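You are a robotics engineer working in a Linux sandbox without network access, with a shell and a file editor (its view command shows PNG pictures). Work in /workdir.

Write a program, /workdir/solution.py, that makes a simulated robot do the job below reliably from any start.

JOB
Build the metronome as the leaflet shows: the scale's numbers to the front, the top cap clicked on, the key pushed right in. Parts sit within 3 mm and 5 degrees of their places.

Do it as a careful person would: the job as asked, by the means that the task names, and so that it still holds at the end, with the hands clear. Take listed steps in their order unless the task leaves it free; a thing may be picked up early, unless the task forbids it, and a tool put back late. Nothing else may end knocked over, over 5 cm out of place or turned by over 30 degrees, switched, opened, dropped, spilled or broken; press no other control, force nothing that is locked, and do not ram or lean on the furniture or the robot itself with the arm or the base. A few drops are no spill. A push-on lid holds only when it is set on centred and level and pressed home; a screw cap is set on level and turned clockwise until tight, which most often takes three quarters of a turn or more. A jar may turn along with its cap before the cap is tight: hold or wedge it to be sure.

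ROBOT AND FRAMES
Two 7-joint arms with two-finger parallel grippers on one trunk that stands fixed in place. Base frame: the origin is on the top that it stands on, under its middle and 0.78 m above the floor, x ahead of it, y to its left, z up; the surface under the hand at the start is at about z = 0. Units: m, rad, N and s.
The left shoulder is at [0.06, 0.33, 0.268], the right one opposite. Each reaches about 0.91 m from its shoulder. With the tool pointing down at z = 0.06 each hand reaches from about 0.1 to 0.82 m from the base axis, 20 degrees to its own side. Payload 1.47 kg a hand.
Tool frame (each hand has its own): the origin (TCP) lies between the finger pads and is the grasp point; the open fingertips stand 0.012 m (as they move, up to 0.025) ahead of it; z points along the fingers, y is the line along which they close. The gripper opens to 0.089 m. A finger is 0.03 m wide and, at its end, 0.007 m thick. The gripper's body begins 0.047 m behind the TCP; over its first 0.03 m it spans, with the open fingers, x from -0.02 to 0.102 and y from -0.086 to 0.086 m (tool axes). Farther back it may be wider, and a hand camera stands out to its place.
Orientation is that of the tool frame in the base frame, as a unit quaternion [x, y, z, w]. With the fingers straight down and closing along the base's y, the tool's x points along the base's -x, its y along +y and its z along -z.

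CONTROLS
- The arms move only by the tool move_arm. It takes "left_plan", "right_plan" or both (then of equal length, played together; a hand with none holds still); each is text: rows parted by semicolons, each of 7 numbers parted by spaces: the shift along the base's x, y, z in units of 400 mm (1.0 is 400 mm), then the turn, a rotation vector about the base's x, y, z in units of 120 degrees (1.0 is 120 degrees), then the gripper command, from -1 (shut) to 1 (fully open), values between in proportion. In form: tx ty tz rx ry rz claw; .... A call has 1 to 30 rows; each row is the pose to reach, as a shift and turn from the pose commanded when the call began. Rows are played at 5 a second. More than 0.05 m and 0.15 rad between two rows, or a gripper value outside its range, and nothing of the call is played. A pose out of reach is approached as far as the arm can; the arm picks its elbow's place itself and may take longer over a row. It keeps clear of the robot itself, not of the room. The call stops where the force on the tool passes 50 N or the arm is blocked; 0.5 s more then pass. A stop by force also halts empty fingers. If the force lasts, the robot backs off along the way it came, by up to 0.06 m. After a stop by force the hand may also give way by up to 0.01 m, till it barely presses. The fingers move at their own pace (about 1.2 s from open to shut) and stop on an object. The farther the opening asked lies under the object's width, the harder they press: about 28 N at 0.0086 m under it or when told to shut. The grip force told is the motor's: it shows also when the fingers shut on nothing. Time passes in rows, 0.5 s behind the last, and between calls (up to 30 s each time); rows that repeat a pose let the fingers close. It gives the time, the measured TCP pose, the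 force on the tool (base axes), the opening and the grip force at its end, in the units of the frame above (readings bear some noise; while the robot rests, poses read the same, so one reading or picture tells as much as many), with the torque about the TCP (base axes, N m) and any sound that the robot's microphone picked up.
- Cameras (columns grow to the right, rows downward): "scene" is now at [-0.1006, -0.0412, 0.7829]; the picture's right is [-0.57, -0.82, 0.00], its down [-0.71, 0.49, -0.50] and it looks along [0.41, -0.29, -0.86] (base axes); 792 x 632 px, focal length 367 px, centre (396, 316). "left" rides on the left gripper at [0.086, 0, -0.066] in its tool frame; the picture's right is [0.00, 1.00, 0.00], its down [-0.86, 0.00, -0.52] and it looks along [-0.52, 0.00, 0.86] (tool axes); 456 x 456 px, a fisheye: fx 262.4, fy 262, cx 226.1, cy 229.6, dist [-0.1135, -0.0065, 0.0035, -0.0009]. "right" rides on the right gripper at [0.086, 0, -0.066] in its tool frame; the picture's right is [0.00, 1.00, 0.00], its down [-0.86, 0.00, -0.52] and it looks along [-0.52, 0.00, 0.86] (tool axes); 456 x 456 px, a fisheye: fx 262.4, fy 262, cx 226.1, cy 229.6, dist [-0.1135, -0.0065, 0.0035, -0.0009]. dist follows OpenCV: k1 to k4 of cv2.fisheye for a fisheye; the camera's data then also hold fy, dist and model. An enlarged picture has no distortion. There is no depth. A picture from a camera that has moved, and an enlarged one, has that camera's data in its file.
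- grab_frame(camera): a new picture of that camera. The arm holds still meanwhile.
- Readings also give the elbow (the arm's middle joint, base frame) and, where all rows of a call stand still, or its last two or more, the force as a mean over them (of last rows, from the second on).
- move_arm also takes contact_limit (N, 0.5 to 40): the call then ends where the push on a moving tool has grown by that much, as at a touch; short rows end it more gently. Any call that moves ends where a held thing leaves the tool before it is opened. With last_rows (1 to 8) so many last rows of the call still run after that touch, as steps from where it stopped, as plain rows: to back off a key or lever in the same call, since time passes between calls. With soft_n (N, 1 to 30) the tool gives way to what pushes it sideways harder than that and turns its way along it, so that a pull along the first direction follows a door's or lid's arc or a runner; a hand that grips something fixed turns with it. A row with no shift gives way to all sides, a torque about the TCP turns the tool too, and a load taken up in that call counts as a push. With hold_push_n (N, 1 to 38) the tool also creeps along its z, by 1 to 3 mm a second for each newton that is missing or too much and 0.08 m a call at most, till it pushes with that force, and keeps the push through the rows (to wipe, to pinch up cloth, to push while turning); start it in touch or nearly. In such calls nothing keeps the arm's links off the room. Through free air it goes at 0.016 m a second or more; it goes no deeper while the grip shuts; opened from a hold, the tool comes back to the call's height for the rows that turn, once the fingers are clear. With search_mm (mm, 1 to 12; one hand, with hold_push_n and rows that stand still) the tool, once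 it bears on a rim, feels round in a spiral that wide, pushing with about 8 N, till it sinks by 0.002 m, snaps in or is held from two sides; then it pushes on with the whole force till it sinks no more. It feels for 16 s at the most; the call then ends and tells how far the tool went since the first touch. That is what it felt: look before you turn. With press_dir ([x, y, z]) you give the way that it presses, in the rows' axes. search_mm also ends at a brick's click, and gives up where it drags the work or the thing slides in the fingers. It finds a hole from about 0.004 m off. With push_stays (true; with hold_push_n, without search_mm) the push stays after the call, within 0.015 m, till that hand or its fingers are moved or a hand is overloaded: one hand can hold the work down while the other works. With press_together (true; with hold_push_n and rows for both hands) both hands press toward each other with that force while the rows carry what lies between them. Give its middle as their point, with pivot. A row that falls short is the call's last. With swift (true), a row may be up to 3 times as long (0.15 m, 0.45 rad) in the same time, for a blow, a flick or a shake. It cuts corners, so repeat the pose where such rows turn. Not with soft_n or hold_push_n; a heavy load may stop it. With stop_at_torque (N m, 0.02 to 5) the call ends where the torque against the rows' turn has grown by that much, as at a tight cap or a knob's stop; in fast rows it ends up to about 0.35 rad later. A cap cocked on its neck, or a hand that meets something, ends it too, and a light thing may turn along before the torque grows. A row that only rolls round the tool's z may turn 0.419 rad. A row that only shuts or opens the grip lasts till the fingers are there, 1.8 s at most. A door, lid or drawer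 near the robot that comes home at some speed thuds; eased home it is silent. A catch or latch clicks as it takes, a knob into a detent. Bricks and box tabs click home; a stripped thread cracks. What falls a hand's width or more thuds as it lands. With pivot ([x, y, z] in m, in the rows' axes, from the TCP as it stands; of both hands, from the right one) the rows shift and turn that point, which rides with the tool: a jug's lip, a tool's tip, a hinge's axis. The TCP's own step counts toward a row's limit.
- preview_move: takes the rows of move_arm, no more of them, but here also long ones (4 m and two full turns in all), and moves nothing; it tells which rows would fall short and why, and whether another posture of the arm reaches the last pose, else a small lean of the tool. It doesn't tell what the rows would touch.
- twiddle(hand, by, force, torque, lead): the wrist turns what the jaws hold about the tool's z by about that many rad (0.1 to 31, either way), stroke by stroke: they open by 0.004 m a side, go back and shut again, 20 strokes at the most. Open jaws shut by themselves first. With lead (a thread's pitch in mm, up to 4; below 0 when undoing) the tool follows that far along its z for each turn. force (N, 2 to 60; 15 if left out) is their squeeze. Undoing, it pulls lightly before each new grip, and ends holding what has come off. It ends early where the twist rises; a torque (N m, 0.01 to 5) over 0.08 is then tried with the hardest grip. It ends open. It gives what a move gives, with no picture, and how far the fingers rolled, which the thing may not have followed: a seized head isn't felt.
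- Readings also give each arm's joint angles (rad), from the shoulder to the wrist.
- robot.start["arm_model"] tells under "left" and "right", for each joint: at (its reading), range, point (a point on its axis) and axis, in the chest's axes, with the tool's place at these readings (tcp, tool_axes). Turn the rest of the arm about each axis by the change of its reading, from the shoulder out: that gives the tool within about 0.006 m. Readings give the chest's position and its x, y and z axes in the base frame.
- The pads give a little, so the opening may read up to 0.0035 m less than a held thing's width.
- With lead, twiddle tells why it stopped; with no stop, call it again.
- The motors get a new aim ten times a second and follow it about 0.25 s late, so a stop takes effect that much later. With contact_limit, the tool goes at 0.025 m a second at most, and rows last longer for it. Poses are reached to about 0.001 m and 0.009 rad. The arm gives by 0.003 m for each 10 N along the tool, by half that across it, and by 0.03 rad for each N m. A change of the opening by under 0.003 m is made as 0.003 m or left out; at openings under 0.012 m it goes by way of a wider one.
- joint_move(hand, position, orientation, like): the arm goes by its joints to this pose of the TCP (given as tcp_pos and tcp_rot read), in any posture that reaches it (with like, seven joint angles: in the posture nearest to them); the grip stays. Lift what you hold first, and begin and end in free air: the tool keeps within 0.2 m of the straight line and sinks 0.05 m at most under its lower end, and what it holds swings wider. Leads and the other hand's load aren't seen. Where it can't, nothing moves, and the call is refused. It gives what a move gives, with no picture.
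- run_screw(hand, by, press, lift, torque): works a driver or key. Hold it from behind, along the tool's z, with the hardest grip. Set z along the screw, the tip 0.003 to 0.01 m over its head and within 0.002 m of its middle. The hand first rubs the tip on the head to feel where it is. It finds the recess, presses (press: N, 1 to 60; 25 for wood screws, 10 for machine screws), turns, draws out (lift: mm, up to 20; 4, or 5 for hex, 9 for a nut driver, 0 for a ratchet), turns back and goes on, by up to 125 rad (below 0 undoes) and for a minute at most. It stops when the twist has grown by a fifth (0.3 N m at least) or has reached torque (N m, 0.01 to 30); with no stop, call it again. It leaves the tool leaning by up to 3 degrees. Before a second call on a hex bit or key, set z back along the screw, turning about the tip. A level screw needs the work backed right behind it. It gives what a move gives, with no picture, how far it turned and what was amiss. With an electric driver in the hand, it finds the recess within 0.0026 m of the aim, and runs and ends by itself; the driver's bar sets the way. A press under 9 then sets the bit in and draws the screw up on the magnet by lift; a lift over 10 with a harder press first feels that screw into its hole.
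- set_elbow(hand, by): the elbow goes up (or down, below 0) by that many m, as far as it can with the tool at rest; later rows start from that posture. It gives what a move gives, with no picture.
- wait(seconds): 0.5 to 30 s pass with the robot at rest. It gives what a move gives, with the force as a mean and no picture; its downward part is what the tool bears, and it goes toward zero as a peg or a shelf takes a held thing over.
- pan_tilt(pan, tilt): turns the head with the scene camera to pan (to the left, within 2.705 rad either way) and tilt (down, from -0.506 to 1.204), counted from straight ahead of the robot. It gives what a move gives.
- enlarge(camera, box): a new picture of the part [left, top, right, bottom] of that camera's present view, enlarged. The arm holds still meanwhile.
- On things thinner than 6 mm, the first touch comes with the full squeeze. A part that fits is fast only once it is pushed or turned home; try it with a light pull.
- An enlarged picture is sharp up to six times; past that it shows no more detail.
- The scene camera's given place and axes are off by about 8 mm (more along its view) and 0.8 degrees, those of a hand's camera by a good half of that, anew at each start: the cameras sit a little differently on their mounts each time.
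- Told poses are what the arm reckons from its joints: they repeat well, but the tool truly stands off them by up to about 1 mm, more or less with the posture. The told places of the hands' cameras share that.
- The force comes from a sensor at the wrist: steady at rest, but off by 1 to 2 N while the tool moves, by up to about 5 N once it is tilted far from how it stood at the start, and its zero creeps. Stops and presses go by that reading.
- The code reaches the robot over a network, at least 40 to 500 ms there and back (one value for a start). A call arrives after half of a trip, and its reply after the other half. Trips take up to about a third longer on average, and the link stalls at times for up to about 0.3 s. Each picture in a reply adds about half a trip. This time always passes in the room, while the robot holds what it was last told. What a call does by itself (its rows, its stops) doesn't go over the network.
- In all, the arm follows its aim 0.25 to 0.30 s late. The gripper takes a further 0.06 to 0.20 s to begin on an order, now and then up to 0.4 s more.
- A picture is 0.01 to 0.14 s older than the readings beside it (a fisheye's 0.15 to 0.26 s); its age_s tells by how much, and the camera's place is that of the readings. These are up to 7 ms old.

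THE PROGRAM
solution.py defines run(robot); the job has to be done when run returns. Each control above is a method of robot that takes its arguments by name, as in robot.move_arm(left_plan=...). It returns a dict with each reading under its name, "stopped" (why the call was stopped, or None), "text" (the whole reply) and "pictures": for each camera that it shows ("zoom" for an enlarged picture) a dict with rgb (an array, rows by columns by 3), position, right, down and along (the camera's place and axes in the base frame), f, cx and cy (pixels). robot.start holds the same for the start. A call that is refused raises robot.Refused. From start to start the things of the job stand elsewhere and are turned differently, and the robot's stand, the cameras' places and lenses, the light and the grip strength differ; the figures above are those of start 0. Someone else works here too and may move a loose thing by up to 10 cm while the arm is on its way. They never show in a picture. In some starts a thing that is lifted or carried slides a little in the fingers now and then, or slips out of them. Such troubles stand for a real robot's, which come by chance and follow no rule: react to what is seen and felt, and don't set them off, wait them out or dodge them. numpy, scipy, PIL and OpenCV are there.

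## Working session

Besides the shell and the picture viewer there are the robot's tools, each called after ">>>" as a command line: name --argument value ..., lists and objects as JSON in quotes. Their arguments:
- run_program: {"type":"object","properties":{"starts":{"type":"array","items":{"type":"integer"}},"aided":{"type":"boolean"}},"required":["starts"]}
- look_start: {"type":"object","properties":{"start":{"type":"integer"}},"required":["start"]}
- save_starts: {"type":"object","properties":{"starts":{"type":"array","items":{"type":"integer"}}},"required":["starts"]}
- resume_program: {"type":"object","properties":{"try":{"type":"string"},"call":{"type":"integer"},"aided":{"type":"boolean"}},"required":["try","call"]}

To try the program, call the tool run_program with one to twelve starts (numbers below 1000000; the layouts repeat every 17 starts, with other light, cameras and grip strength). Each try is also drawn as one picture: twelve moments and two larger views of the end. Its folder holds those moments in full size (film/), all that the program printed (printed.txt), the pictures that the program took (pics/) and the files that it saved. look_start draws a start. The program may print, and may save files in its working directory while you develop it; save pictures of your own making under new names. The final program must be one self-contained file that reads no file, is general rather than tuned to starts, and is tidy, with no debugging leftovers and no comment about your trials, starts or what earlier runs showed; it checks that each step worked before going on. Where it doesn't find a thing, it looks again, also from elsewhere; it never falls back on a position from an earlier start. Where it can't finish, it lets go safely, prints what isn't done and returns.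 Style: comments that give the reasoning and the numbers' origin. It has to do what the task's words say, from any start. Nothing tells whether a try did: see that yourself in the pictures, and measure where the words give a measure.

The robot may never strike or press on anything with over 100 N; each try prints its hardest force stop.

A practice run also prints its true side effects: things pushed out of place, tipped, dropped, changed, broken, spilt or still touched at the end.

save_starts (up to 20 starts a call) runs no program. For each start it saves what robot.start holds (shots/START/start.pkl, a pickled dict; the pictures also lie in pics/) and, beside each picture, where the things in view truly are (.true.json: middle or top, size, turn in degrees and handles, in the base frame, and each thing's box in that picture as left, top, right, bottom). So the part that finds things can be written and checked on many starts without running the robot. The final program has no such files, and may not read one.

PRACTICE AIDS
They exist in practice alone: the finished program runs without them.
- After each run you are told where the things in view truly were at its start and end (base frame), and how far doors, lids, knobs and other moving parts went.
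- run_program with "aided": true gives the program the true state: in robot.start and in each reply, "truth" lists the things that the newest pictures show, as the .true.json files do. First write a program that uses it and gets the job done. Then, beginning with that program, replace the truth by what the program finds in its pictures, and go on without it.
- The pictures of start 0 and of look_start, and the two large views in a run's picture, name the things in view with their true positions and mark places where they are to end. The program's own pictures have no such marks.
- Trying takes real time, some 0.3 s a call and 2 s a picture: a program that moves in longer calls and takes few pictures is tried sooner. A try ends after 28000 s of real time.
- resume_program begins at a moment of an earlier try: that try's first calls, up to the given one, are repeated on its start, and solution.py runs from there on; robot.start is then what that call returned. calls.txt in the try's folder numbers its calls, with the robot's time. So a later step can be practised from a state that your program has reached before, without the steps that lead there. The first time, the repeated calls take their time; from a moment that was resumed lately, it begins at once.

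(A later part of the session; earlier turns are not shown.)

```bash
cd /workdir && cat src/c_shape.py src/d_parts.py
```

```text
# -------------------------------------------------------------------- shapes

def rectangle(xs, ys, z):
    return [(xs[0], ys[0], z), (xs[1], ys[0], z), (xs[1], ys[1], z), (xs[0], ys[1], z)]


class Shape:
    """A thing's edges, as points with tangents, and the solids that hide them.

    It is built in mm and kept in m.
    """

    def __init__(self, spacing=2.0):
        self.spacing = spacing
        self.edges, self.barrels, self.solids, self.corners = [], [], [], np.zeros((0, 3))

    def line(self, start, end):
        start, end = np.array(start, float), np.array(end, float)
        count = max(int(norm(end - start) / self.spacing), 2)
        points = np.linspace(start, end, count + 1)[1:-1]
        self.edges.append(np.c_[points * MM, np.tile(unit(end - start), (len(points), 1))])
        return self

    def loop(self, corners):
        for index, corner in enumerate(corners):
            self.line(corners[index - 1], corner)
        return self

    def circle(self, centre, radius, axis):
        first = unit(np.cross(axis, np.roll(axis, 1)))
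        angles = np.linspace(0, 2 * np.pi, max(int(7 * radius / self.spacing), 20), endpoint=False)
        spokes = np.outer(np.cos(angles), first) + np.outer(np.sin(angles), np.cross(axis, first))
        return np.c_[(centre + radius * spokes) * MM, np.cross(axis, spokes)]

    def ring(self, centre, radius):
        self.edges.append(self.circle(centre, radius, (0, 0, 1)))
        return self

    def solid(self, corners):
        corners = np.array(corners) * MM
        self.corners = np.vstack([self.corners, corners])
        self.solids.append(np.unique(ConvexHull(corners).equations.round(7), axis=0))
        return self

    def frustum(self, foot, top, with_foot=False):
        for low, high in zip(foot, top):
            self.line(low, high)
        if with_foot:
            self.loop(foot)
        return self.loop(top).solid(foot + top)

    def block(self, xs, ys, zs, with_foot=False):
        return self.frustum(rectangle(xs, ys, zs[0]), rectangle(xs, ys, zs[1]), with_foot)

    def screen(self, xs, ys, zs):
        """A block that only hides."""
        return self.solid(rectangle(xs, ys, zs[0]) + rectangle(xs, ys, zs[1]))

    def barrel(self, start, end, radius):
        """A cylinder; its two outlines depend on where it is seen from."""
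        axis = self.line(start, end).edges.pop()
        self.barrels.append((axis, radius * MM))
        rims = [self.circle(centre, radius, axis[0, 3:])[:, :3] for centre in (start, end)]
        return self.solid(np.vstack(rims) / MM)

    def hides(self, points, eye):
        """Which points a solid hides from the eye (both in the shape's frame)."""
        hidden = np.zeros(len(points), bool)
        for planes in self.solids:
            # The solid is shrunk a little, so that it does not hide its own edges.
            outside = points @ planes[:, :3].T + planes[:, 3] + 0.15 * MM
            rate = (eye - points) @ planes[:, :3].T + 1e-12
            crossing = -outside / rate
            enter = np.where(rate < 0, crossing, 0).max(axis=1)
            leave = np.where(rate > 0, crossing, 1).min(axis=1)
            hidden |= np.maximum(enter, 0) < np.minimum(leave, 1)
        return hidden

    def outline(self, eye):
        """The edge points that the eye sees, each with its tangent."""
        edges = list(self.edges)
        for axis, radius in self.barrels:
            aside = np.c_[radius * unit(np.cross(axis[:, 3:], eye - axis[:, :3])), 0 * axis[:, 3:]]
            edges += [axis + aside, axis - aside]
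        edges = np.vstack(edges)
        return edges[~self.hides(edges[:, :3], eye)]

    def points(self):
        edges = self.edges + [axis for axis, _ in self.barrels]
        return np.vstack([self.corners] + [edge[:, :3] for edge in edges])

    def gap(self, points):
        """How far the nearest of the points is from the shape, at the least."""
        return min((planes[:, :3] @ points.T + planes[:, 3:]).max(axis=0).min()
                   for planes in self.solids)


# The kit's measures, in mm, come from calibrated close-ups of the parts. Each
# part's frame has its origin under its middle (the key's on its axis) and is
# turned as in the finished metronome: x to the back, y to the left, z up. The
# board's frame is the plinth's, on top of the mat.

def plinth_shape():
    shape = Shape(3.0).block((-59.8, 59.8), (-59.8, 59.8), (0, 13.8))
    shape.spacing = 2.0
    for y in (-1, 1):
        shape.ring((14, 16 * y, 29.6), 1.7).barrel((14, 16 * y, 14), (14, 16 * y, 28), 3)
        for x in (-1, 1):
            shape.block((39 * x, 45 * x), (39 * y, 45 * y), (14, 19))
    shape.spacing = 5.0
    for x in (-83.5, 83.5):                 # the mat's borders beside the plinth
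        shape.line((x, -110, 0), (x, 110, 0))
    return shape


def movement_shape():
    shape = Shape().block((-26, 26), (-24, 24), (0, 12))
    shape.block((-10, 6), (-24, 24), (12, 26)).block((-10, 6), (-13, 13), (26, 38))
    shape.loop(rectangle((-4.4, 0.4), (-9.5, 9.5), 38))
    shape.ring((16, -16, 12), 3.55).ring((16, 16, 12), 3.55)
    shape.ring((-18, 0, 37.7), 6.1).ring((-18, 0, 37.4), 2.65)
    return shape.barrel((-18, 0, 12), (-18, 0, 37.5), 6.1)


def scale_shape():
    return Shape().block((-2, 2), (-9, 9), (0, 150), with_foot=True)


def rod_shape():
    shape = Shape().barrel((0, 0, 2), (0, 0, 153), 2.2).barrel((0, 0, 83.2), (0, 0, 87), 5)
    shape.ring((0, 0, 87), 5).ring((0, 0, 83.2), 5)
    return shape.ring((0, 0, 154.8), 1).ring((0, 0, 2), 2.2)


def weight_shape():
    shape = Shape().barrel((0, 0, 0), (0, 0, 16), 10.5)
    return shape.ring((0, 0, 16), 10.45).ring((0, 0, 15.9), 2.9).ring((0, 0, 0), 10.45)


def case_shape():
    foot, top = rectangle((-54, 54), (-54, 54), 0), rectangle((-37.3, 11.3), (-24, 24), 184)
    shape = Shape(4.0).frustum(foot, top, with_foot=True)
    shape.loop(rectangle((-31.3, 5.3), (-18.1, 18.1), 184))
    shape.loop([(-50.8, 42.2, 36), (-50.8, -42.2, 36), (-38.1, -19.3, 176), (-38.1, 19.3, 176)])
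    return shape.loop([(-11, -49.2, 30), (3, -49.2, 30), (3, -51.4, 16), (-11, -51.4, 16)])


def cap_shape():
    shape = Shape().block((-26, 26), (-25.7, 25.7), (3.6, 10.2), with_foot=True)
    shape.screen((-17, 17), (-17, 17), (0, 3.6))
    return shape.ring((0, 0, 24.5), 8.7).barrel((0, 0, 20), (0, 0, 24.5), 8.7)


def key_shape():
    shape = Shape().block((-1.8, 1.8), (-36, -19), (-11.8, 11.8), with_foot=True)
    return shape.barrel((0, -19, 0), (0, 34, 0), 2.5).line((-1, 36, 0), (1, 36, 0))


def fittings_shape():
    """What is fixed on the board besides the plinth: the parts' holders."""
    shape = Shape().screen((35.5, 58.5), (118, 150), (0, 18))
    shape.barrel((41, 204, 0), (41, 204, 31), 11)
    for x in (-54.3, -41.7):
        for y in (-295.5, -267.5):
            shape.screen((x - 3, x + 3), (y - 3, y + 3), (0, 15))
    return shape


def surroundings_shape():
    """Where the hand may not go, in the board's frame."""
    # The leaflet leans back from just behind the board.
    shape = Shape().solid(rectangle((90, 300), (-215, 215), -8) + rectangle((90, 300), (-215, 215), 48)
                          + rectangle((280, 300), (-215, 215), 305))
    # Other gear stands behind the board, under a shelf.
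    shape.screen((125, 500), (-700, 700), (-8, 125)).screen((235, 500), (-700, 700), (-8, 800))
    # A lamp's shade hangs over the board's left end.
    return shape.barrel((131, 320, 295), (131, 320, 460), 78)


def hand_shape(opening):
    """What the gripper hides of a picture, in the tool's frame."""
    shape = Shape().screen((-30, 30), (-70, 70), (-100, -43))
    half, tip = opening / 2 / MM, finger_reach(opening) / MM
    for side in (-1, 1):
        inner = side * (half - 0.8)
        shape.screen((-16, 16), (inner, side * (half + 8)), (tip - 20, tip + 1))
        shape.screen((-16, 16), (inner, side * (half + 14)), (tip - 45, tip - 6))
        shape.screen((-16, 16), (inner, side * (half + 40)), (-50, tip - 36))
    return shape


def hand_skin(opening):
    """Points on the hand's surface, in the tool's frame, for keeping it clear."""
    half, tip = opening / 2 / MM, finger_reach(opening) / MM
    boxes = [((-26, 26), (-60, 60), (-80, -47), 7),         # body
             ((-37, 37), (-63, 63), (-150, -80), 8),
             ((-58, -33), (-18, 18), (-125, -75), 8),       # cable socket
             ((70, 103), (-17, 17), (-86, -48), 7),         # camera
             ((37, 80), (-6, 6), (-120, -75), 8),           # its bracket
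             ((-42, 42), (-42, 42), (-290, -150), 20)]      # wrist
    for side in (-1, 1):
        boxes += [((-15, 15), (side * half, side * (half + 7)), (tip - 8, tip), 4),
                  ((-15, 15), (side * half, side * (half + 12)), (tip - 36, tip - 8), 5),
                  ((-16, 16), (side * half, side * (half + 24)), (tip - 55, tip - 36), 7),
                  ((-16, 16), (side * half, side * (half + 43)), (-77, tip - 55), 7)]
    points = []
    for *spans, spacing in boxes:
        axes = [np.linspace(a, b, int(np.ceil(abs(b - a) / spacing)) + 1) for a, b in spans]
        grid = np.stack(np.meshgrid(*axes), axis=-1).reshape(-1, 3)
        points.append(grid[(grid[:, :, None] == np.array(spans)).any(axis=(1, 2))])
    return np.vstack(points) * MM


PLINTH, FITTINGS, SURROUNDINGS = plinth_shape(), fittings_shape(), surroundings_shape()
BOARD = Shape().screen((-87.5, 87.5), (-350, 350), (-50, 0))
BOARD_TOP = 8 * MM


class Grip:
    """A way to hold a part: the tool's pose in its frame, and the width there.

    tips is where the middle of the fingertips is then, in mm.
    """

    def __init__(self, tips, width, yaw, lean=0):
        self.width = width * MM
        self.pose = (hand_pose(np.array(tips) * MM, yaw * DEG, lean * DEG)
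                     @ shift(z=-finger_reach(self.width)))


class Part:
    """One part of the kit and what is known of where it is.

    seat is its place in the frame of base, the thing that it goes on; turns is
    how often it looks the same in a whole turn, 0 if it is round.
    """

    def __init__(self, name, shape, base, seat, turns, grips):
        self.name, self.shape, self.base = name, shape, base
        self.seat = shift(*np.array(seat) * MM)
        self.turns, self.grips = turns, grips
        self.pose = None
        self.fitted = False
```

```bash
cd /workdir && cat src/e_vision.py src/f_camera.py dev/e6.py dev/logger.py
```

```text
# -------------------------------------------------------------------- vision

def camera_pose(picture):
    pose = shift(*picture["position"])
    axes = np.array([picture["right"], picture["down"], picture["along"]]).T
    pose[:3, :3] = Rotation.from_matrix(axes).as_matrix()
    return pose


class View:
    """An enlarged picture, with the tool's pose and the camera's mount on it."""

    def __init__(self, picture, tool, mount, opening):
        self.rgb, self.focal = picture["rgb"], picture["f"]
        self.centre = np.array([picture["cx"], picture["cy"]]) - 0.5
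        self.tool, self.mount = tool, mount
        self.hand = (hand_shape(opening), tool)
        # The root brings edges in the shade up to those in the light.
        self.image = cv2.GaussianBlur(np.sqrt((self.rgb.astype(np.float32) + 4) / 259), (0, 0), 0.8)

    @property
    def camera(self):
        return self.tool @ self.mount

    def project(self, points):
        local = apply(inv(self.camera), points)
        return self.focal * local[:, :2] / np.maximum(local[:, 2:], 1e-6) + self.centre

    def sample(self, pixels):
        pixels = pixels.astype(np.float32)
        return cv2.remap(self.image, pixels[..., 0], pixels[..., 1], cv2.INTER_LINEAR,
                         borderMode=cv2.BORDER_REPLICATE)

    def shows(self, points, screens=()):
        pixels = self.project(points)
        shown = ((pixels > 4) & (pixels < np.array(self.rgb.shape[1::-1]) - 5)).all(axis=1)
        for shape, pose in [self.hand, *screens]:
            back = inv(pose)
            shown[shown] = ~shape.hides(apply(back, points[shown]), place_of(back @ self.camera))
        return shown

    def match(self, shape, pose, reach, screens=()):
        """Seeks an edge in the picture within reach of each seen edge point."""
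        edges = shape.outline(place_of(inv(pose) @ self.camera))
        edges = edges[self.shows(apply(pose, edges[:, :3]), screens)]
        return Matches(self, edges, pose, reach) if len(edges) > 3 else None


class Matches:
    """For edge points of a shape, the lines in a picture that they belong on."""

    def __init__(self, view, edges, pose, reach):
        self.view, self.points = view, edges[:, :3]
        pixels = view.project(apply(pose, self.points))
        along = unit(view.project(apply(pose, self.points + 0.1 * MM * edges[:, 3:])) - pixels)
        self.normals = along[:, ::-1] * (1, -1)
        depth = apply(inv(view.camera) @ pose, self.points)[:, 2]
        self.pixel = depth / view.focal                 # a pixel's size at each point
        span = np.maximum(reach / self.pixel, 2.0)[:, None]
        steps = np.arange(-np.ceil(span.max()) - 2, np.ceil(span.max()) + 3)
        across = pixels[:, None] + steps[None, :, None] * self.normals[:, None]
        # Averaging along the edge takes out the grain.
        strips = [view.sample(across + side * along[:, None]) for side in np.linspace(-3, 3, 5)]
        slope = norm(np.gradient(np.mean(strips, axis=0), axis=1), axis=2)
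        before, here, after = slope[:, :-2], slope[:, 1:-1], slope[:, 2:]
        steps = steps[1:-1]
        peaks = (here >= before) & (here > after) & (np.abs(steps) <= span)
        best = (peaks * here * np.exp(-(steps / span) ** 2)).argmax(axis=1)
        pick = np.arange(len(best)), best
        bend = np.maximum(2 * here[pick] - before[pick] - after[pick], 1e-9)
        offset = steps[best] + np.clip((after[pick] - before[pick]) / (2 * bend), -0.5, 0.5)
        self.targets = pixels + offset[:, None] * self.normals
        # An edge counts as far as it stands out from the grain and runs the right way.
        strength = (peaks * here)[pick] ** 2
        lengthwise = (norm(strips[-1] - strips[0], axis=2)[:, 1:-1][pick] / 6) ** 2
        self.trust = strength / (strength + 8 * lengthwise + 0.008 ** 2)

    def misses(self, pose):
        """How far each point lies off its line, in m at the thing."""
        pixels = self.view.project(apply(pose, self.points))
        return ((pixels - self.targets) * self.normals).sum(axis=1) * self.pixel


def fit(arrange, spreads, reaches):
    """Finds the numbers that lay shapes on the edges in pictures.

    arrange(numbers) gives a list of (view, shape, pose, screens). spreads tells
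    how far from zero each number is expected, and reaches how far edges are
    sought in each round, in mm. Returns the numbers and the share of the edge
    points that lie on an edge in the end.
    """
    spreads = np.array(spreads, float)
    scaled = np.zeros(len(spreads))

    def misses(scaled):
        return np.concatenate([found.misses(item[2]) for found, item
                               in zip(matches, arrange(scaled * spreads)) if found])

    for reach in reaches:
        matches = [view.match(shape, pose, reach * MM, screens)
                   for view, shape, pose, screens in arrange(scaled * spreads)]
        if not any(matches):
            return scaled * spreads, 0.0
        trust = np.concatenate([found.trust for found in matches if found])
        # An edge is known to half a pixel, and its bevel adds a fifth of a mm.
        noise = np.hypot(np.concatenate([found.pixel for found in matches if found]) / 2, 0.2 * MM)
        miss = misses(scaled)
        slopes = np.stack([(misses(scaled + step) - miss) / 0.01
                           for step in 0.01 * np.eye(len(scaled))], axis=1)
        change = np.zeros(len(scaled))
        for _ in range(4):
            scale = np.maximum(noise, reach * MM / 3)
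            weights = trust / (1 + ((miss + slopes @ change) / scale) ** 2)
            # Neighbours on an edge err alike: about ten count as one.
            weighted = slopes.T * weights / (10 * scale ** 2)
            change = -np.linalg.solve(weighted @ slopes + np.eye(len(scaled)),
                                      weighted @ miss + scaled)
        scaled = scaled + change
    return scaled * spreads, np.mean(trust * np.exp(-(misses(scaled) / (2.5 * noise)) ** 2))


def fit_pose(views, shape, pose, spreads, reaches=(3, 2, 1.2, 0.8, 0.8), screens=()):
    """Refines a pose; spreads are three shifts (mm) and turns (degrees) in its frame."""
    numbers, share = fit(lambda six: [(view, shape, pose @ nudge(six), screens) for view in views],
                         np.array(spreads) * np.repeat([MM, DEG], 3), reaches)
    return pose @ nudge(numbers), share


def sweep(view, shape, middle, half_size, yaws, count):
    """The likeliest poses of an upright shape in a level area around middle.

    The picture is laid flat at each height where the shape has level edges.
    There the edges look the same wherever the shape stands, so that one
    correlation tries all places. Directions are compared by their doubled
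    angle, which is the same for light on dark and dark on light.
    """
    cell = max(1.2 * norm(place_of(view.camera) - middle) / view.focal, 0.7 * MM)
    margin = int(norm(shape.points()[:, :2], axis=1).max() / cell) + 3
    xs, ys = (np.arange(-int(half / cell) - margin, int(half / cell) + margin + 1) * cell
              for half in half_size)
    grid = np.stack(np.meshgrid(xs, ys, 0.0), axis=-1).reshape(-1, 3) + middle
    fields = {}

    def field(height):
        if height not in fields:
            pixels = view.project(grid + (0, 0, height)).reshape(len(ys), len(xs), 2)
            dy, dx = np.gradient(view.sample(pixels), axis=(0, 1))
            doubled = np.dstack([(dx * dx - dy * dy).sum(axis=2), (2 * dx * dy).sum(axis=2)])
            doubled /= (dx * dx + dy * dy).sum(axis=2, keepdims=True) + 0.02 ** 2
            inside = ((pixels > 1) & (pixels < np.array(view.rgb.shape[1::-1]) - 2)).all(axis=2)
            fields[height] = (doubled * inside[..., None]).astype(np.float32)
        return fields[height]

    found = []
    for yaw in yaws:
        edges = shape.outline(apply(turn(z=-yaw), place_of(view.camera) - middle))
        edges = edges[np.abs(edges[:, 5]) < 0.01]
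        cells = np.round(apply(turn(z=yaw), edges[:, :3])[:, :2] / cell).astype(int) + margin
        angle = 2 * (np.arctan2(edges[:, 4], edges[:, 3]) + yaw)
        heights = edges[:, 2].round(3)
        score = 0
        for height in np.unique(heights):
            on = heights == height
            stamp = np.zeros((2 * margin + 1, 2 * margin + 1, 2), np.float32)
            np.add.at(stamp, (cells[on, 1], cells[on, 0]), -np.c_[np.cos(angle), np.sin(angle)][on])
            score = score + cv2.matchTemplate(field(height), stamp, cv2.TM_CCORR) / len(edges)
        score = cv2.GaussianBlur(score, (0, 0), 0.7)
        rows, columns = np.nonzero(score == cv2.dilate(score, np.ones((9, 9))))
        for index in np.argsort(-score[rows, columns])[:count]:
            row, column = rows[index], columns[index]
            place = middle + np.array([xs[column + margin], ys[row + margin], 0])
            found.append((score[row, column], shift(*place) @ turn(z=yaw)))
    poses = []
    for _, pose in sorted(found, key=lambda item: -item[0]):
        if all(norm(place_of(pose) - place_of(other)) > 4 * MM
               or abs(wrap(yaw_of(pose) - yaw_of(other))) > 20 * DEG for other in poses):
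            poses.append(pose)
            if len(poses) == count:
                break
    return poses


class Camera:
    """The camera on a hand."""

    def __init__(self, robot, arm):
        self.robot, self.arm = robot, arm
        self.lens = robot.start["pictures"][arm.side]
        self.told_mount = inv(arm.pose) @ camera_pose(self.lens)
        self.mount = self.told_mount

    def look(self, points, margin=0.0):
        """An enlarged picture that holds the points, with a margin round them."""
        lens = self.lens
        local = apply(inv(self.arm.pose @ self.mount), points)
        angle = np.minimum(np.arccos(unit(local)[:, 2]), 1.1)
        radius = angle * np.polyval([*lens["dist"][::-1], 1], angle ** 2)
        pixels = lens["f"] * radius[:, None] * unit(local[:, :2]) + (lens["cx"], lens["cy"])
        size = np.array(lens["rgb"].shape[1::-1])
        extra = lens["f"] * margin / norm(local, axis=1).mean()
        low, high = pixels.min(axis=0) - extra, pixels.max(axis=0) + extra
        # No smaller than a sixth, past which nothing is gained, and off the fisheye's rim.
        middle = np.clip((low + high) / 2, size / 7, size * 6 / 7)
        low = np.maximum(np.minimum(low, middle - size / 12), size / 20)
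        high = np.minimum(np.maximum(high, middle + size / 12), size * 19 / 20)
        box = [int(round(number)) for number in (*low, *high)]
        picture = self.robot.enlarge(camera=self.arm.side, box=box)["pictures"]["zoom"]
        # The picture's data give the tool's pose more finely than the readings do.
        tool = camera_pose(picture) @ inv(self.told_mount)
        return View(picture, tool, self.mount, self.arm.opening)

    def calibrate(self, sightings, points):
        """Finds the mount with which all sightings of one fixed thing agree.

        Each sighting is a view and the pose at which it showed the thing.
        Returns the thing's true pose and the worst view's miss in pixels.
        """
        targets = [view.project(apply(pose, points)) for view, pose in sightings]
        first, mount = sightings[0][1], self.mount
        level = shift(first[0, 3], first[1, 3], BOARD_TOP) @ turn(z=yaw_of(first))
        # The mount's stated error; the thing is level on the board as far as the arm is true.
        spreads = np.array([4 * MM] * 3 + [0.5 * DEG] * 3 + [20 * MM, 20 * MM, 0.4 * MM]
                           + [0.15 * DEG, 0.15 * DEG, 3 * DEG])

        def misses(scaled):
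            numbers, parts = scaled * spreads, []
            for (view, _), target in zip(sightings, targets):
                view.mount = self.mount = mount @ nudge(numbers[:6])
                parts.append(view.project(apply(level @ nudge(numbers[6:]), points)) - target)
            return np.array(parts)

        scaled = least_squares(lambda scaled: np.r_[misses(scaled).ravel(), scaled],
                               np.zeros(12), loss="soft_l1").x
        return level @ nudge((scaled * spreads)[6:]), norm(misses(scaled), axis=2).mean(axis=1).max()
def run(robot):
    np.set_printoptions(precision=2,suppress=True,linewidth=150)
    a=Arm(robot,'right'); l=Arm(robot,'left'); cam=Camera(robot,a)
    def go(a,p,yaw,lean=0,**k):
        s=a.move(hand_pose(p,yaw*DEG,lean*DEG),yaw=yaw*DEG,**k)
        if s: print('STOP',s,p)
    l.move(moved_to(l.aim,[0.24,l.aim[1,3],0.46])); l.move(moved_to(l.aim,[0.28,0.5,0.46]))
    go(a,[0.2,-0.65,0.33],-130); go(a,[0.29,-0.33,0.33],-90,20,rest=2)
    v=cam.look([[0.1,-0.58,0],[0.45,-0.08,0]])
    c=[fit_pose([v],PLINTH,T,[5,5,5,.5,.5,2]) for T in sweep(v,PLINTH,np.array([.28,-.33,.008]),(.12,.2),np.arange(-20,21,4)*DEG,3)]
    B,s=max(c,key=lambda c:c[1]); S=[(v,B)]; sh=[c[1] for c in c]
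    for yaw,lean in[(-150,0),(-60,-10),(30,0),(110,20),(90,-10)]:
        T=hand_pose([0,0,0],yaw*DEG,lean*DEG); p=np.r_[B[:2,3],0.25]-0.1*T[:3,2]*[1,1,0]
        go(a,p,yaw,lean,rest=2)
        v=cam.look(apply(B,PLINTH.corners),0.03)
        c=[fit_pose([v],PLINTH,T,[5,5,5,.5,.5,2]) for T in sweep(v,PLINTH,place_of(B),(.03,.03),[yaw_of(B)],3)]
        T,s=max(c,key=lambda c:c[1]); S.append((v,T)); sh.append(s)
    B,m=cam.calibrate(S,np.array(rectangle((-60,60),(-60,60),14))*MM)
    print(np.array(sh),'miss %.2f'%m,place_of(B)*1000,turn_of(B)*1000,(place_of(cam.mount)-place_of(cam.told_mount))*1000,turn_of(cam.mount@inv(cam.told_mount))*1000)
    np.save('cal.npy',np.array([B,cam.mount,cam.told_mount]))
    go(a,apply(B,[-0.02,0.2,0.26]),-90,15,rest=2); cam.look(apply(B,[[-.13,.06,0],[.13,.38,0]]))
    cam.look(apply(B,[[.047,.134,0],[.047,.134,.15],[.04,.2,.16]]),0.02)
    go(a,apply(B,[-0.0,0.17,0.22]),-165,-5,rest=2); cam.look(apply(B,[[.047,.134,0],[.047,.134,.15],[.04,.2,.16]]),0.02)
    go(a,apply(B,[-0.0,0.1,0.3]),-165,0);go(a,apply(B,[0.0,-0.2,0.3]),-90,15,rest=2); cam.look(apply(B,[[-.15,-.02,0],[.15,-.4,0]]))
    o=robot.preview_move(right_plan='0 0.3 0 0 0 0 1; -0.2 0.45 -0.7 0 0 0 1'); 
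    if robot.start['right_tcp_pos'][2]<0.267 and robot.start['left_tcp_pos'][0]>.39: print(o)

# ---- development harness (not part of the final program)
import pickle as _pk, traceback as _tb, cv2 as _cv
class _Log:
    def __init__(s,r):
        s._r=r; s.Refused=r.Refused; s.start=r.start; s.log=[]; s._add('start',{},r.start)
    def _add(s,n,k,o):
        o=dict(o); o['pictures']={c:{**p,'rgb':_cv.imencode('.png',p['rgb'])[1]} for c,p in o.get('pictures',{}).items()}
        s.log.append((n,k,o))
    def __getattr__(s,n):
        f=getattr(s._r,n)
        def g(**k):
            try: o=f(**k)
            except s._r.Refused as e:
                s.log.append((n,k,{'refused':str(e)})); raise
            s._add(n,k,o); return o
        return g
_run=run
def run(robot):
    global _LOG
    _LOG=r=_Log(robot)
    try: _run(r)
    except Exception: _tb.print_exc(file=__import__('sys').stdout)
    finally: _pk.dump(r.log,open('log.pkl','wb'))
```

```bash
cd /workdir && cat dev/off.py dev/lab.py dev/mont.py; ls shots/0 shots/0/pics; cat shots/0/pics/000_scene.true.json | head -150
```

```text
import pickle,cv2,numpy as np,json
from scipy.spatial.transform import Rotation as Rot
from scipy.optimize import least_squares
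np.set_printoptions(precision=4,suppress=True,linewidth=160)
def loadlog(run):
    import glob
    L=pickle.load(open(glob.glob(f'/workdir/runs/{run}*/log.pkl')[0],'rb'))
    for n,k,o in L:
        for c,p in o.get('pictures',{}).items(): p['rgb']=cv2.imdecode(p['rgb'],1)
    return L
def views(run,hand='right'):
    V=[];last=None
    for i,(n,k,o) in enumerate(loadlog(run)):
        if hand+'_tcp_pos' in o: last=o
        for c,p in o.get('pictures',{}).items():
            if k.get('camera')==hand:
                V.append(dict(p,call=i,kind=c,box=k.get('box'),tp=np.array(last[hand+'_tcp_pos']),tR=Rot.from_quat(last[hand+'_tcp_rot']).as_matrix(),q=last[hand+'_joint angles']))
    return V
def cam(v,x):
    R=np.array([v['right'],v['down'],v['along']]).T
    return np.array(v['position'])+v['tR']@x[:3], Rot.from_rotvec(v['tR']@x[3:6]).as_matrix()@R
def rays(v,x,uv):
    c,R=cam(v,x); uv=np.atleast_2d(uv)
    d=np.c_[(uv[:,0]-v['cx'])/v['f'],(uv[:,1]-v['cy'])/v['f'],np.ones(len(uv))]@R.T
    return c,d/np.linalg.norm(d,axis=1)[:,None]
def proj(v,x,P):
    c,R=cam(v,x); q=(np.atleast_2d(P)-c)@R
    return q[:,:2]/q[:,2:]*v['f']+[v['cx'],v['cy']]
def sheet(ims,cols,out='/tmp/m.png',g=0.55,labels=None,rot=False):
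    h=max(i.shape[0] for i in ims); w=max(i.shape[1] for i in ims); rows=(len(ims)+cols-1)//cols
    M=np.zeros((rows*h,cols*w,3),np.uint8)
    for k,i in enumerate(ims):
        if rot: i=i[::-1,::-1]
        i=np.ascontiguousarray((255*(i/255.)**g).astype(np.uint8)[:,:,::-1])
        cv2.putText(i,str(labels[k] if labels is not None else k),(4,14),0,0.45,(0,255,255),1)
        M[k//cols*h:k//cols*h+i.shape[0],k%cols*w:k%cols*w+i.shape[1]]=i
    cv2.imwrite(out,M)
_a=np.radians(31.15)
CAMR=np.array([[0,1,0],[-np.cos(_a),0,-np.sin(_a)],[-np.sin(_a),0,np.cos(_a)]]).T
CAMP=np.array([0.0866,0.0009,-0.0656])
def picviews(run):
    import glob
    V={}
    for f in sorted(glob.glob(f'/workdir/runs/{run}*/pics/*zoom.png')):
        v=json.load(open(f[:-3]+'json')); v['rgb']=cv2.imread(f)[:,:,::-1].copy()
        v['tR']=np.array([v['right'],v['down'],v['along']]).T@CAMR.T; v['tp']=v['position']-v['tR']@CAMP
        V[int(f.split('/')[-1][:3])]=v
    return V
def tri(obs,x):
    A=np.zeros((3,3));b=np.zeros(3);rs=[]
    for v,uv in obs:
        c,d=rays(v,x,np.array(uv,float)); M=np.eye(3)-np.outer(d,d); A+=M;b+=M@c; rs.append((M,c))
    P=np.linalg.solve(A,b); return P,max(np.linalg.norm(M@(P-c)) for M,c in rs)
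import sys,glob; sys.path.insert(0,'/workdir/dev')
from off import loadlog,picviews,sheet,CAMR,pickle
for _f in sorted(glob.glob('/workdir/src/[a-z]_*.py')): exec(compile(open(_f).read(),_f,'exec'))
np.set_printoptions(precision=2,suppress=True,linewidth=170)
TOLD=shift(0.08647,0.0010,-0.06563); TOLD[:3,:3]=CAMR
def mkviews(run,mount=None,opening=0.089):
    return {k:View(p,camera_pose(p)@inv(TOLD),TOLD if mount is None else mount,opening) for k,p in picviews(run).items()}
def six(T): return np.r_[place_of(T)/MM,turn_of(T)/DEG]
def draw(v,items,k=2,screens=()):
    im=cv2.resize(v.rgb,None,fx=k,fy=k,interpolation=cv2.INTER_CUBIC)
    for j,(s,T) in enumerate(items):
        P=apply(T,s.outline(place_of(inv(T)@v.camera))[:,:3]); P=P[v.shows(P,[i for n,i in enumerate(items) if n!=j]+list(screens))]
        for u in v.project(P): cv2.circle(im,tuple(((u+.5)*k*8-4).astype(int)),8 if k>1 else 4,[(0,255,255),(255,0,255),(0,255,0),(255,255,0)][j%4],-1,cv2.LINE_AA,3)
    return im
def edge_report(shape,obs,reach=1.2,names=None):
    """obs: (view,pose,screens). Per edge: best displacement (mm) and radius change."""
    out=[]
    for i,e in enumerate(list(shape.edges)+list(shape.barrels)):
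        s=Shape(); s.solids=shape.solids
        if isinstance(e,tuple): s.barrels=[e]; P=e[0][:,:3]; t=e[0][0,3:]; kind='barrel'
        else: s.edges=[e]; P=e[:,:3]; t=e[0,3:]; kind='line' if np.allclose(e[:,3:],t) else 'ring'
        c=P.mean(0); A=[];b=[];w=[]
        for v,T,sc in obs:
            m=v.match(s,T,reach*MM,sc)
            if not m: continue
            r=m.misses(T); J=[(m.misses(T@shift(*d))-r)/1e-4 for d in np.eye(3)*1e-4]
            p0=m.points.copy(); d=p0-c
            if kind=='barrel': d-=np.outer(d@t,t)
            m.points=p0+unit(d)*1e-4*(kind!='line'); J.append((m.misses(T)-r)/1e-4)
            A.append(np.array(J).T); b.append(-r/MM); w.append(m.trust**2/(1+(m.pixel/0.0003)**2))
        if not A: continue
        A=np.vstack(A);b=np.concatenate(b);w=np.concatenate(w);x=np.zeros(4)
        if w.sum()<8: continue
        for _ in range(20):
            W=w/(1+((A@x-b)/0.2)**2); x=np.linalg.solve(A.T*W@A+np.eye(4)*0.3,A.T*W@b)
        print(i,kind,(c/MM).round(1),'xyz'[np.abs(t).argmax()] if kind!='ring' else 'r%.1f'%(norm(P[0]-c)/MM),x,'n%d'%w.sum(),'mad %.2f'%np.median(abs(A@x-b)))
import sys,cv2,numpy as np
# usage: mont.py out cols [rot] [g=gamma] [s=scale] files
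a=sys.argv[1:]; out=a.pop(0); cols=int(a.pop(0)); rot=False; g=1; sc=1
while a[0]=='rot' or a[0][:2] in('g=','s='):
    x=a.pop(0)
    if x=='rot': rot=True
    elif x[0]=='g': g=float(x[2:])
    else: sc=float(x[2:])
ims=[]
for f in a:
    im=cv2.imread(f)
    if rot: im=im[::-1,::-1].copy()
    im=(255*(im/255.)**g).astype(np.uint8)
    if sc!=1: im=cv2.resize(im,None,fx=sc,fy=sc,interpolation=cv2.INTER_CUBIC if sc>1 else cv2.INTER_AREA)
    cv2.putText(im,f.split('/')[-1][:-4],(4,14),0,0.45,(0,255,255),1)
    ims.append(im)
h=max(i.shape[0] for i in ims); w=max(i.shape[1] for i in ims)
rows=(len(ims)+cols-1)//cols
M=np.zeros((rows*h,cols*w,3),np.uint8)
for k,i in enumerate(ims): M[k//cols*h:k//cols*h+i.shape[0],k%cols*w:k%cols*w+i.shape[1]]=i
cv2.imwrite(out,M)
shots/0:
pics
start.pkl

shots/0/pics:
000_left.json
000_left.png
000_left.true.json
000_right.json
000_right.png
000_right.true.json
000_scene.json
000_scene.png
000_scene.true.json
{"time_s": 0.0, "things": [{"name": "clockwork movement", "centre": [0.211, -0.015, 0.028], "size": [0.048, 0.052, 0.04], "yaw": 26.0, "tilt": 0, "foot_top_z": [0.008, 0.048], "box": [284, 390, 318, 423]}, {"name": "tempo scale", "centre": [0.309, -0.175, 0.083], "size": [0.018, 0.004, 0.15], "yaw": -90.0, "tilt": 2, "foot_top_z": [0.008, 0.158], "box": [330, 298, 346, 335]}, {"name": "pendulum rod", "centre": [0.302, -0.103, 0.086], "size": [0.01, 0.01, 0.155], "yaw": -90.0, "tilt": 2, "foot_top_z": [0.008, 0.163], "box": [302, 320, 317, 349]}, {"name": "sliding weight", "centre": [0.221, -0.147, 0.016], "size": [0.021, 0.021, 0.016], "yaw": 131.0, "tilt": 0, "foot_top_z": [0.008, 0.024], "box": [347, 363, 357, 375]}, {"name": "pyramid case", "centre": [0.233, -0.477, 0.1], "size": [0.108, 0.108, 0.184], "yaw": -25.0, "tilt": 0, "foot_top_z":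 [0.008, 0.192]}, {"name": "winding key", "centre": [0.211, -0.601, 0.022], "size": [0.072, 0.005, 0.024], "yaw": -90.0, "tilt": 0, "foot_top_z": [0.01, 0.034]}, {"name": "top cap", "centre": [0.31, -0.601, 0.022], "size": [0.052, 0.053, 0.027], "yaw": 94.0, "tilt": 0, "foot_top_z": [0.008, 0.035]}, {"name": "battery tester", "centre": [0.592, 0.07, 0.563], "size": [0.09, 0.09, 0.028], "yaw": 7.0, "tilt": 0, "foot_top_z": [0.549, 0.578], "box": [0, 71, 10, 85]}, {"name": "mug", "centre": [0.588, -0.119, 0.588], "size": [0.117, 0.078, 0.095], "yaw": -95.0, "tilt": 0, "foot_top_z": [0.54, 0.635], "handles": [[0.584, -0.17, 0.594]], "box": [93, 0, 190, 51]}, {"name": "desk calculator seven button", "centre": [0.541, -0.261, 0.561], "handles": [[0.541, -0.261, 0.564]], "moves": "slides", "axis": [0.0, 0.0, -1.0], "now": -0.0, "shut_open": [0.0, 0.003], "box": [258, 1, 272, 10]}, {"name": "desk calculator eight button", "centre": [0.566, -0.258, 0.561], "handles": [[0.566, -0.258, 0.564]], "moves": "slides", "axis": [0.0, 0.0, -1.0], "now": -0.0, "shut_open": [0.0, 0.003], "box": [249, 0, 262, 4]}, {"name": "desk calculator four button", "centre": [0.544, -0.287, 0.561], "handles": [[0.544, -0.287, 0.564]], "moves": "slides", "axis": [0.0, 0.0, -1.0], "now": -0.0, "shut_open": [0.0, 0.003], "box": [274, 0, 287, 5]}, {"name": "silver bangle", "centre": [0.28, -0.82, 0.006], "size": [0.068, 0.065, 0.012], "yaw": 0.0, "tilt": 0, "foot_top_z": [0.0, 0.012]}, {"name": "desk calculator", "centre": [0.582, -0.275, 0.549], "size": [0.115, 0.16, 0.018], "yaw": 7.0, "tilt": 0, "foot_top_z": [0.54, 0.558], "box": [197, 0, 329, 38]}, {"name": "bench lamp", "centre": [0.501, 0.01, 0.228], "size": [0.17, 0.374, 0.456], "yaw": -90.0, "tilt": 0, "foot_top_z": [0.0, 0.456], "box": [124, 186,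 258, 319]}, {"name": "ultrasonic cleaner start button", "centre": [0.407, -0.72, 0.048], "handles": [[0.407, -0.72, 0.051]], "moves": "slides", "axis": [0.0, 0.0, -1.0], "now": -0.0, "shut_open": [0.0, 0.003]}]}
```

View /workdir/start0/pics/000_scene.png

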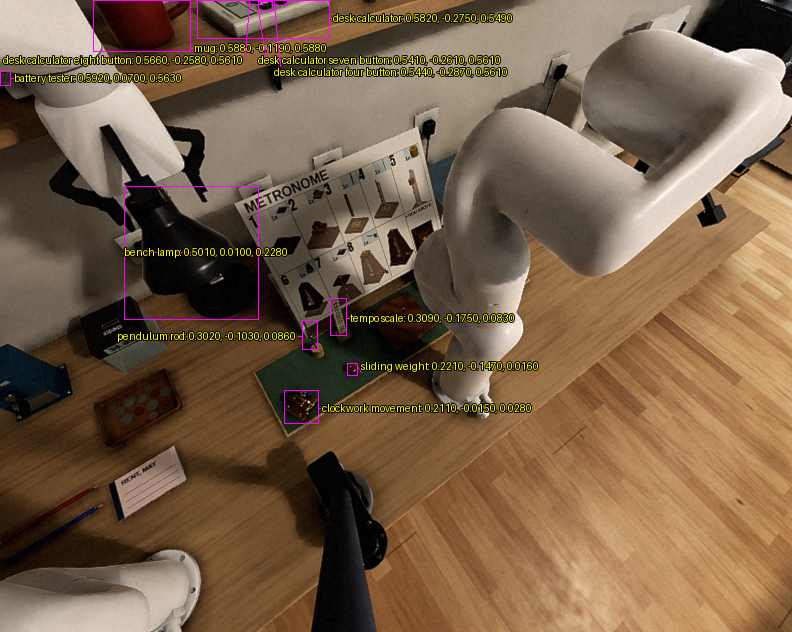

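```bash
cd /workdir && ls runs/008_start0/pics | head -40; python dev/mont.py /tmp/m.png 4 rot $(for s in 0 5 14; do ls runs/008_start$s/pics/*zoom.png | tail -4; done)
```

```text
000_left.json
000_left.png
000_right.json
000_right.png
000_scene.json
000_scene.png
007_zoom.json
007_zoom.png
009_zoom.json
009_zoom.png
012_zoom.json
012_zoom.png
014_zoom.json
014_zoom.png
017_zoom.json
017_zoom.png
019_zoom.json
019_zoom.png
023_zoom.json
023_zoom.png
024_zoom.json
024_zoom.png
027_zoom.json
027_zoom.png
031_zoom.json
031_zoom.png
```

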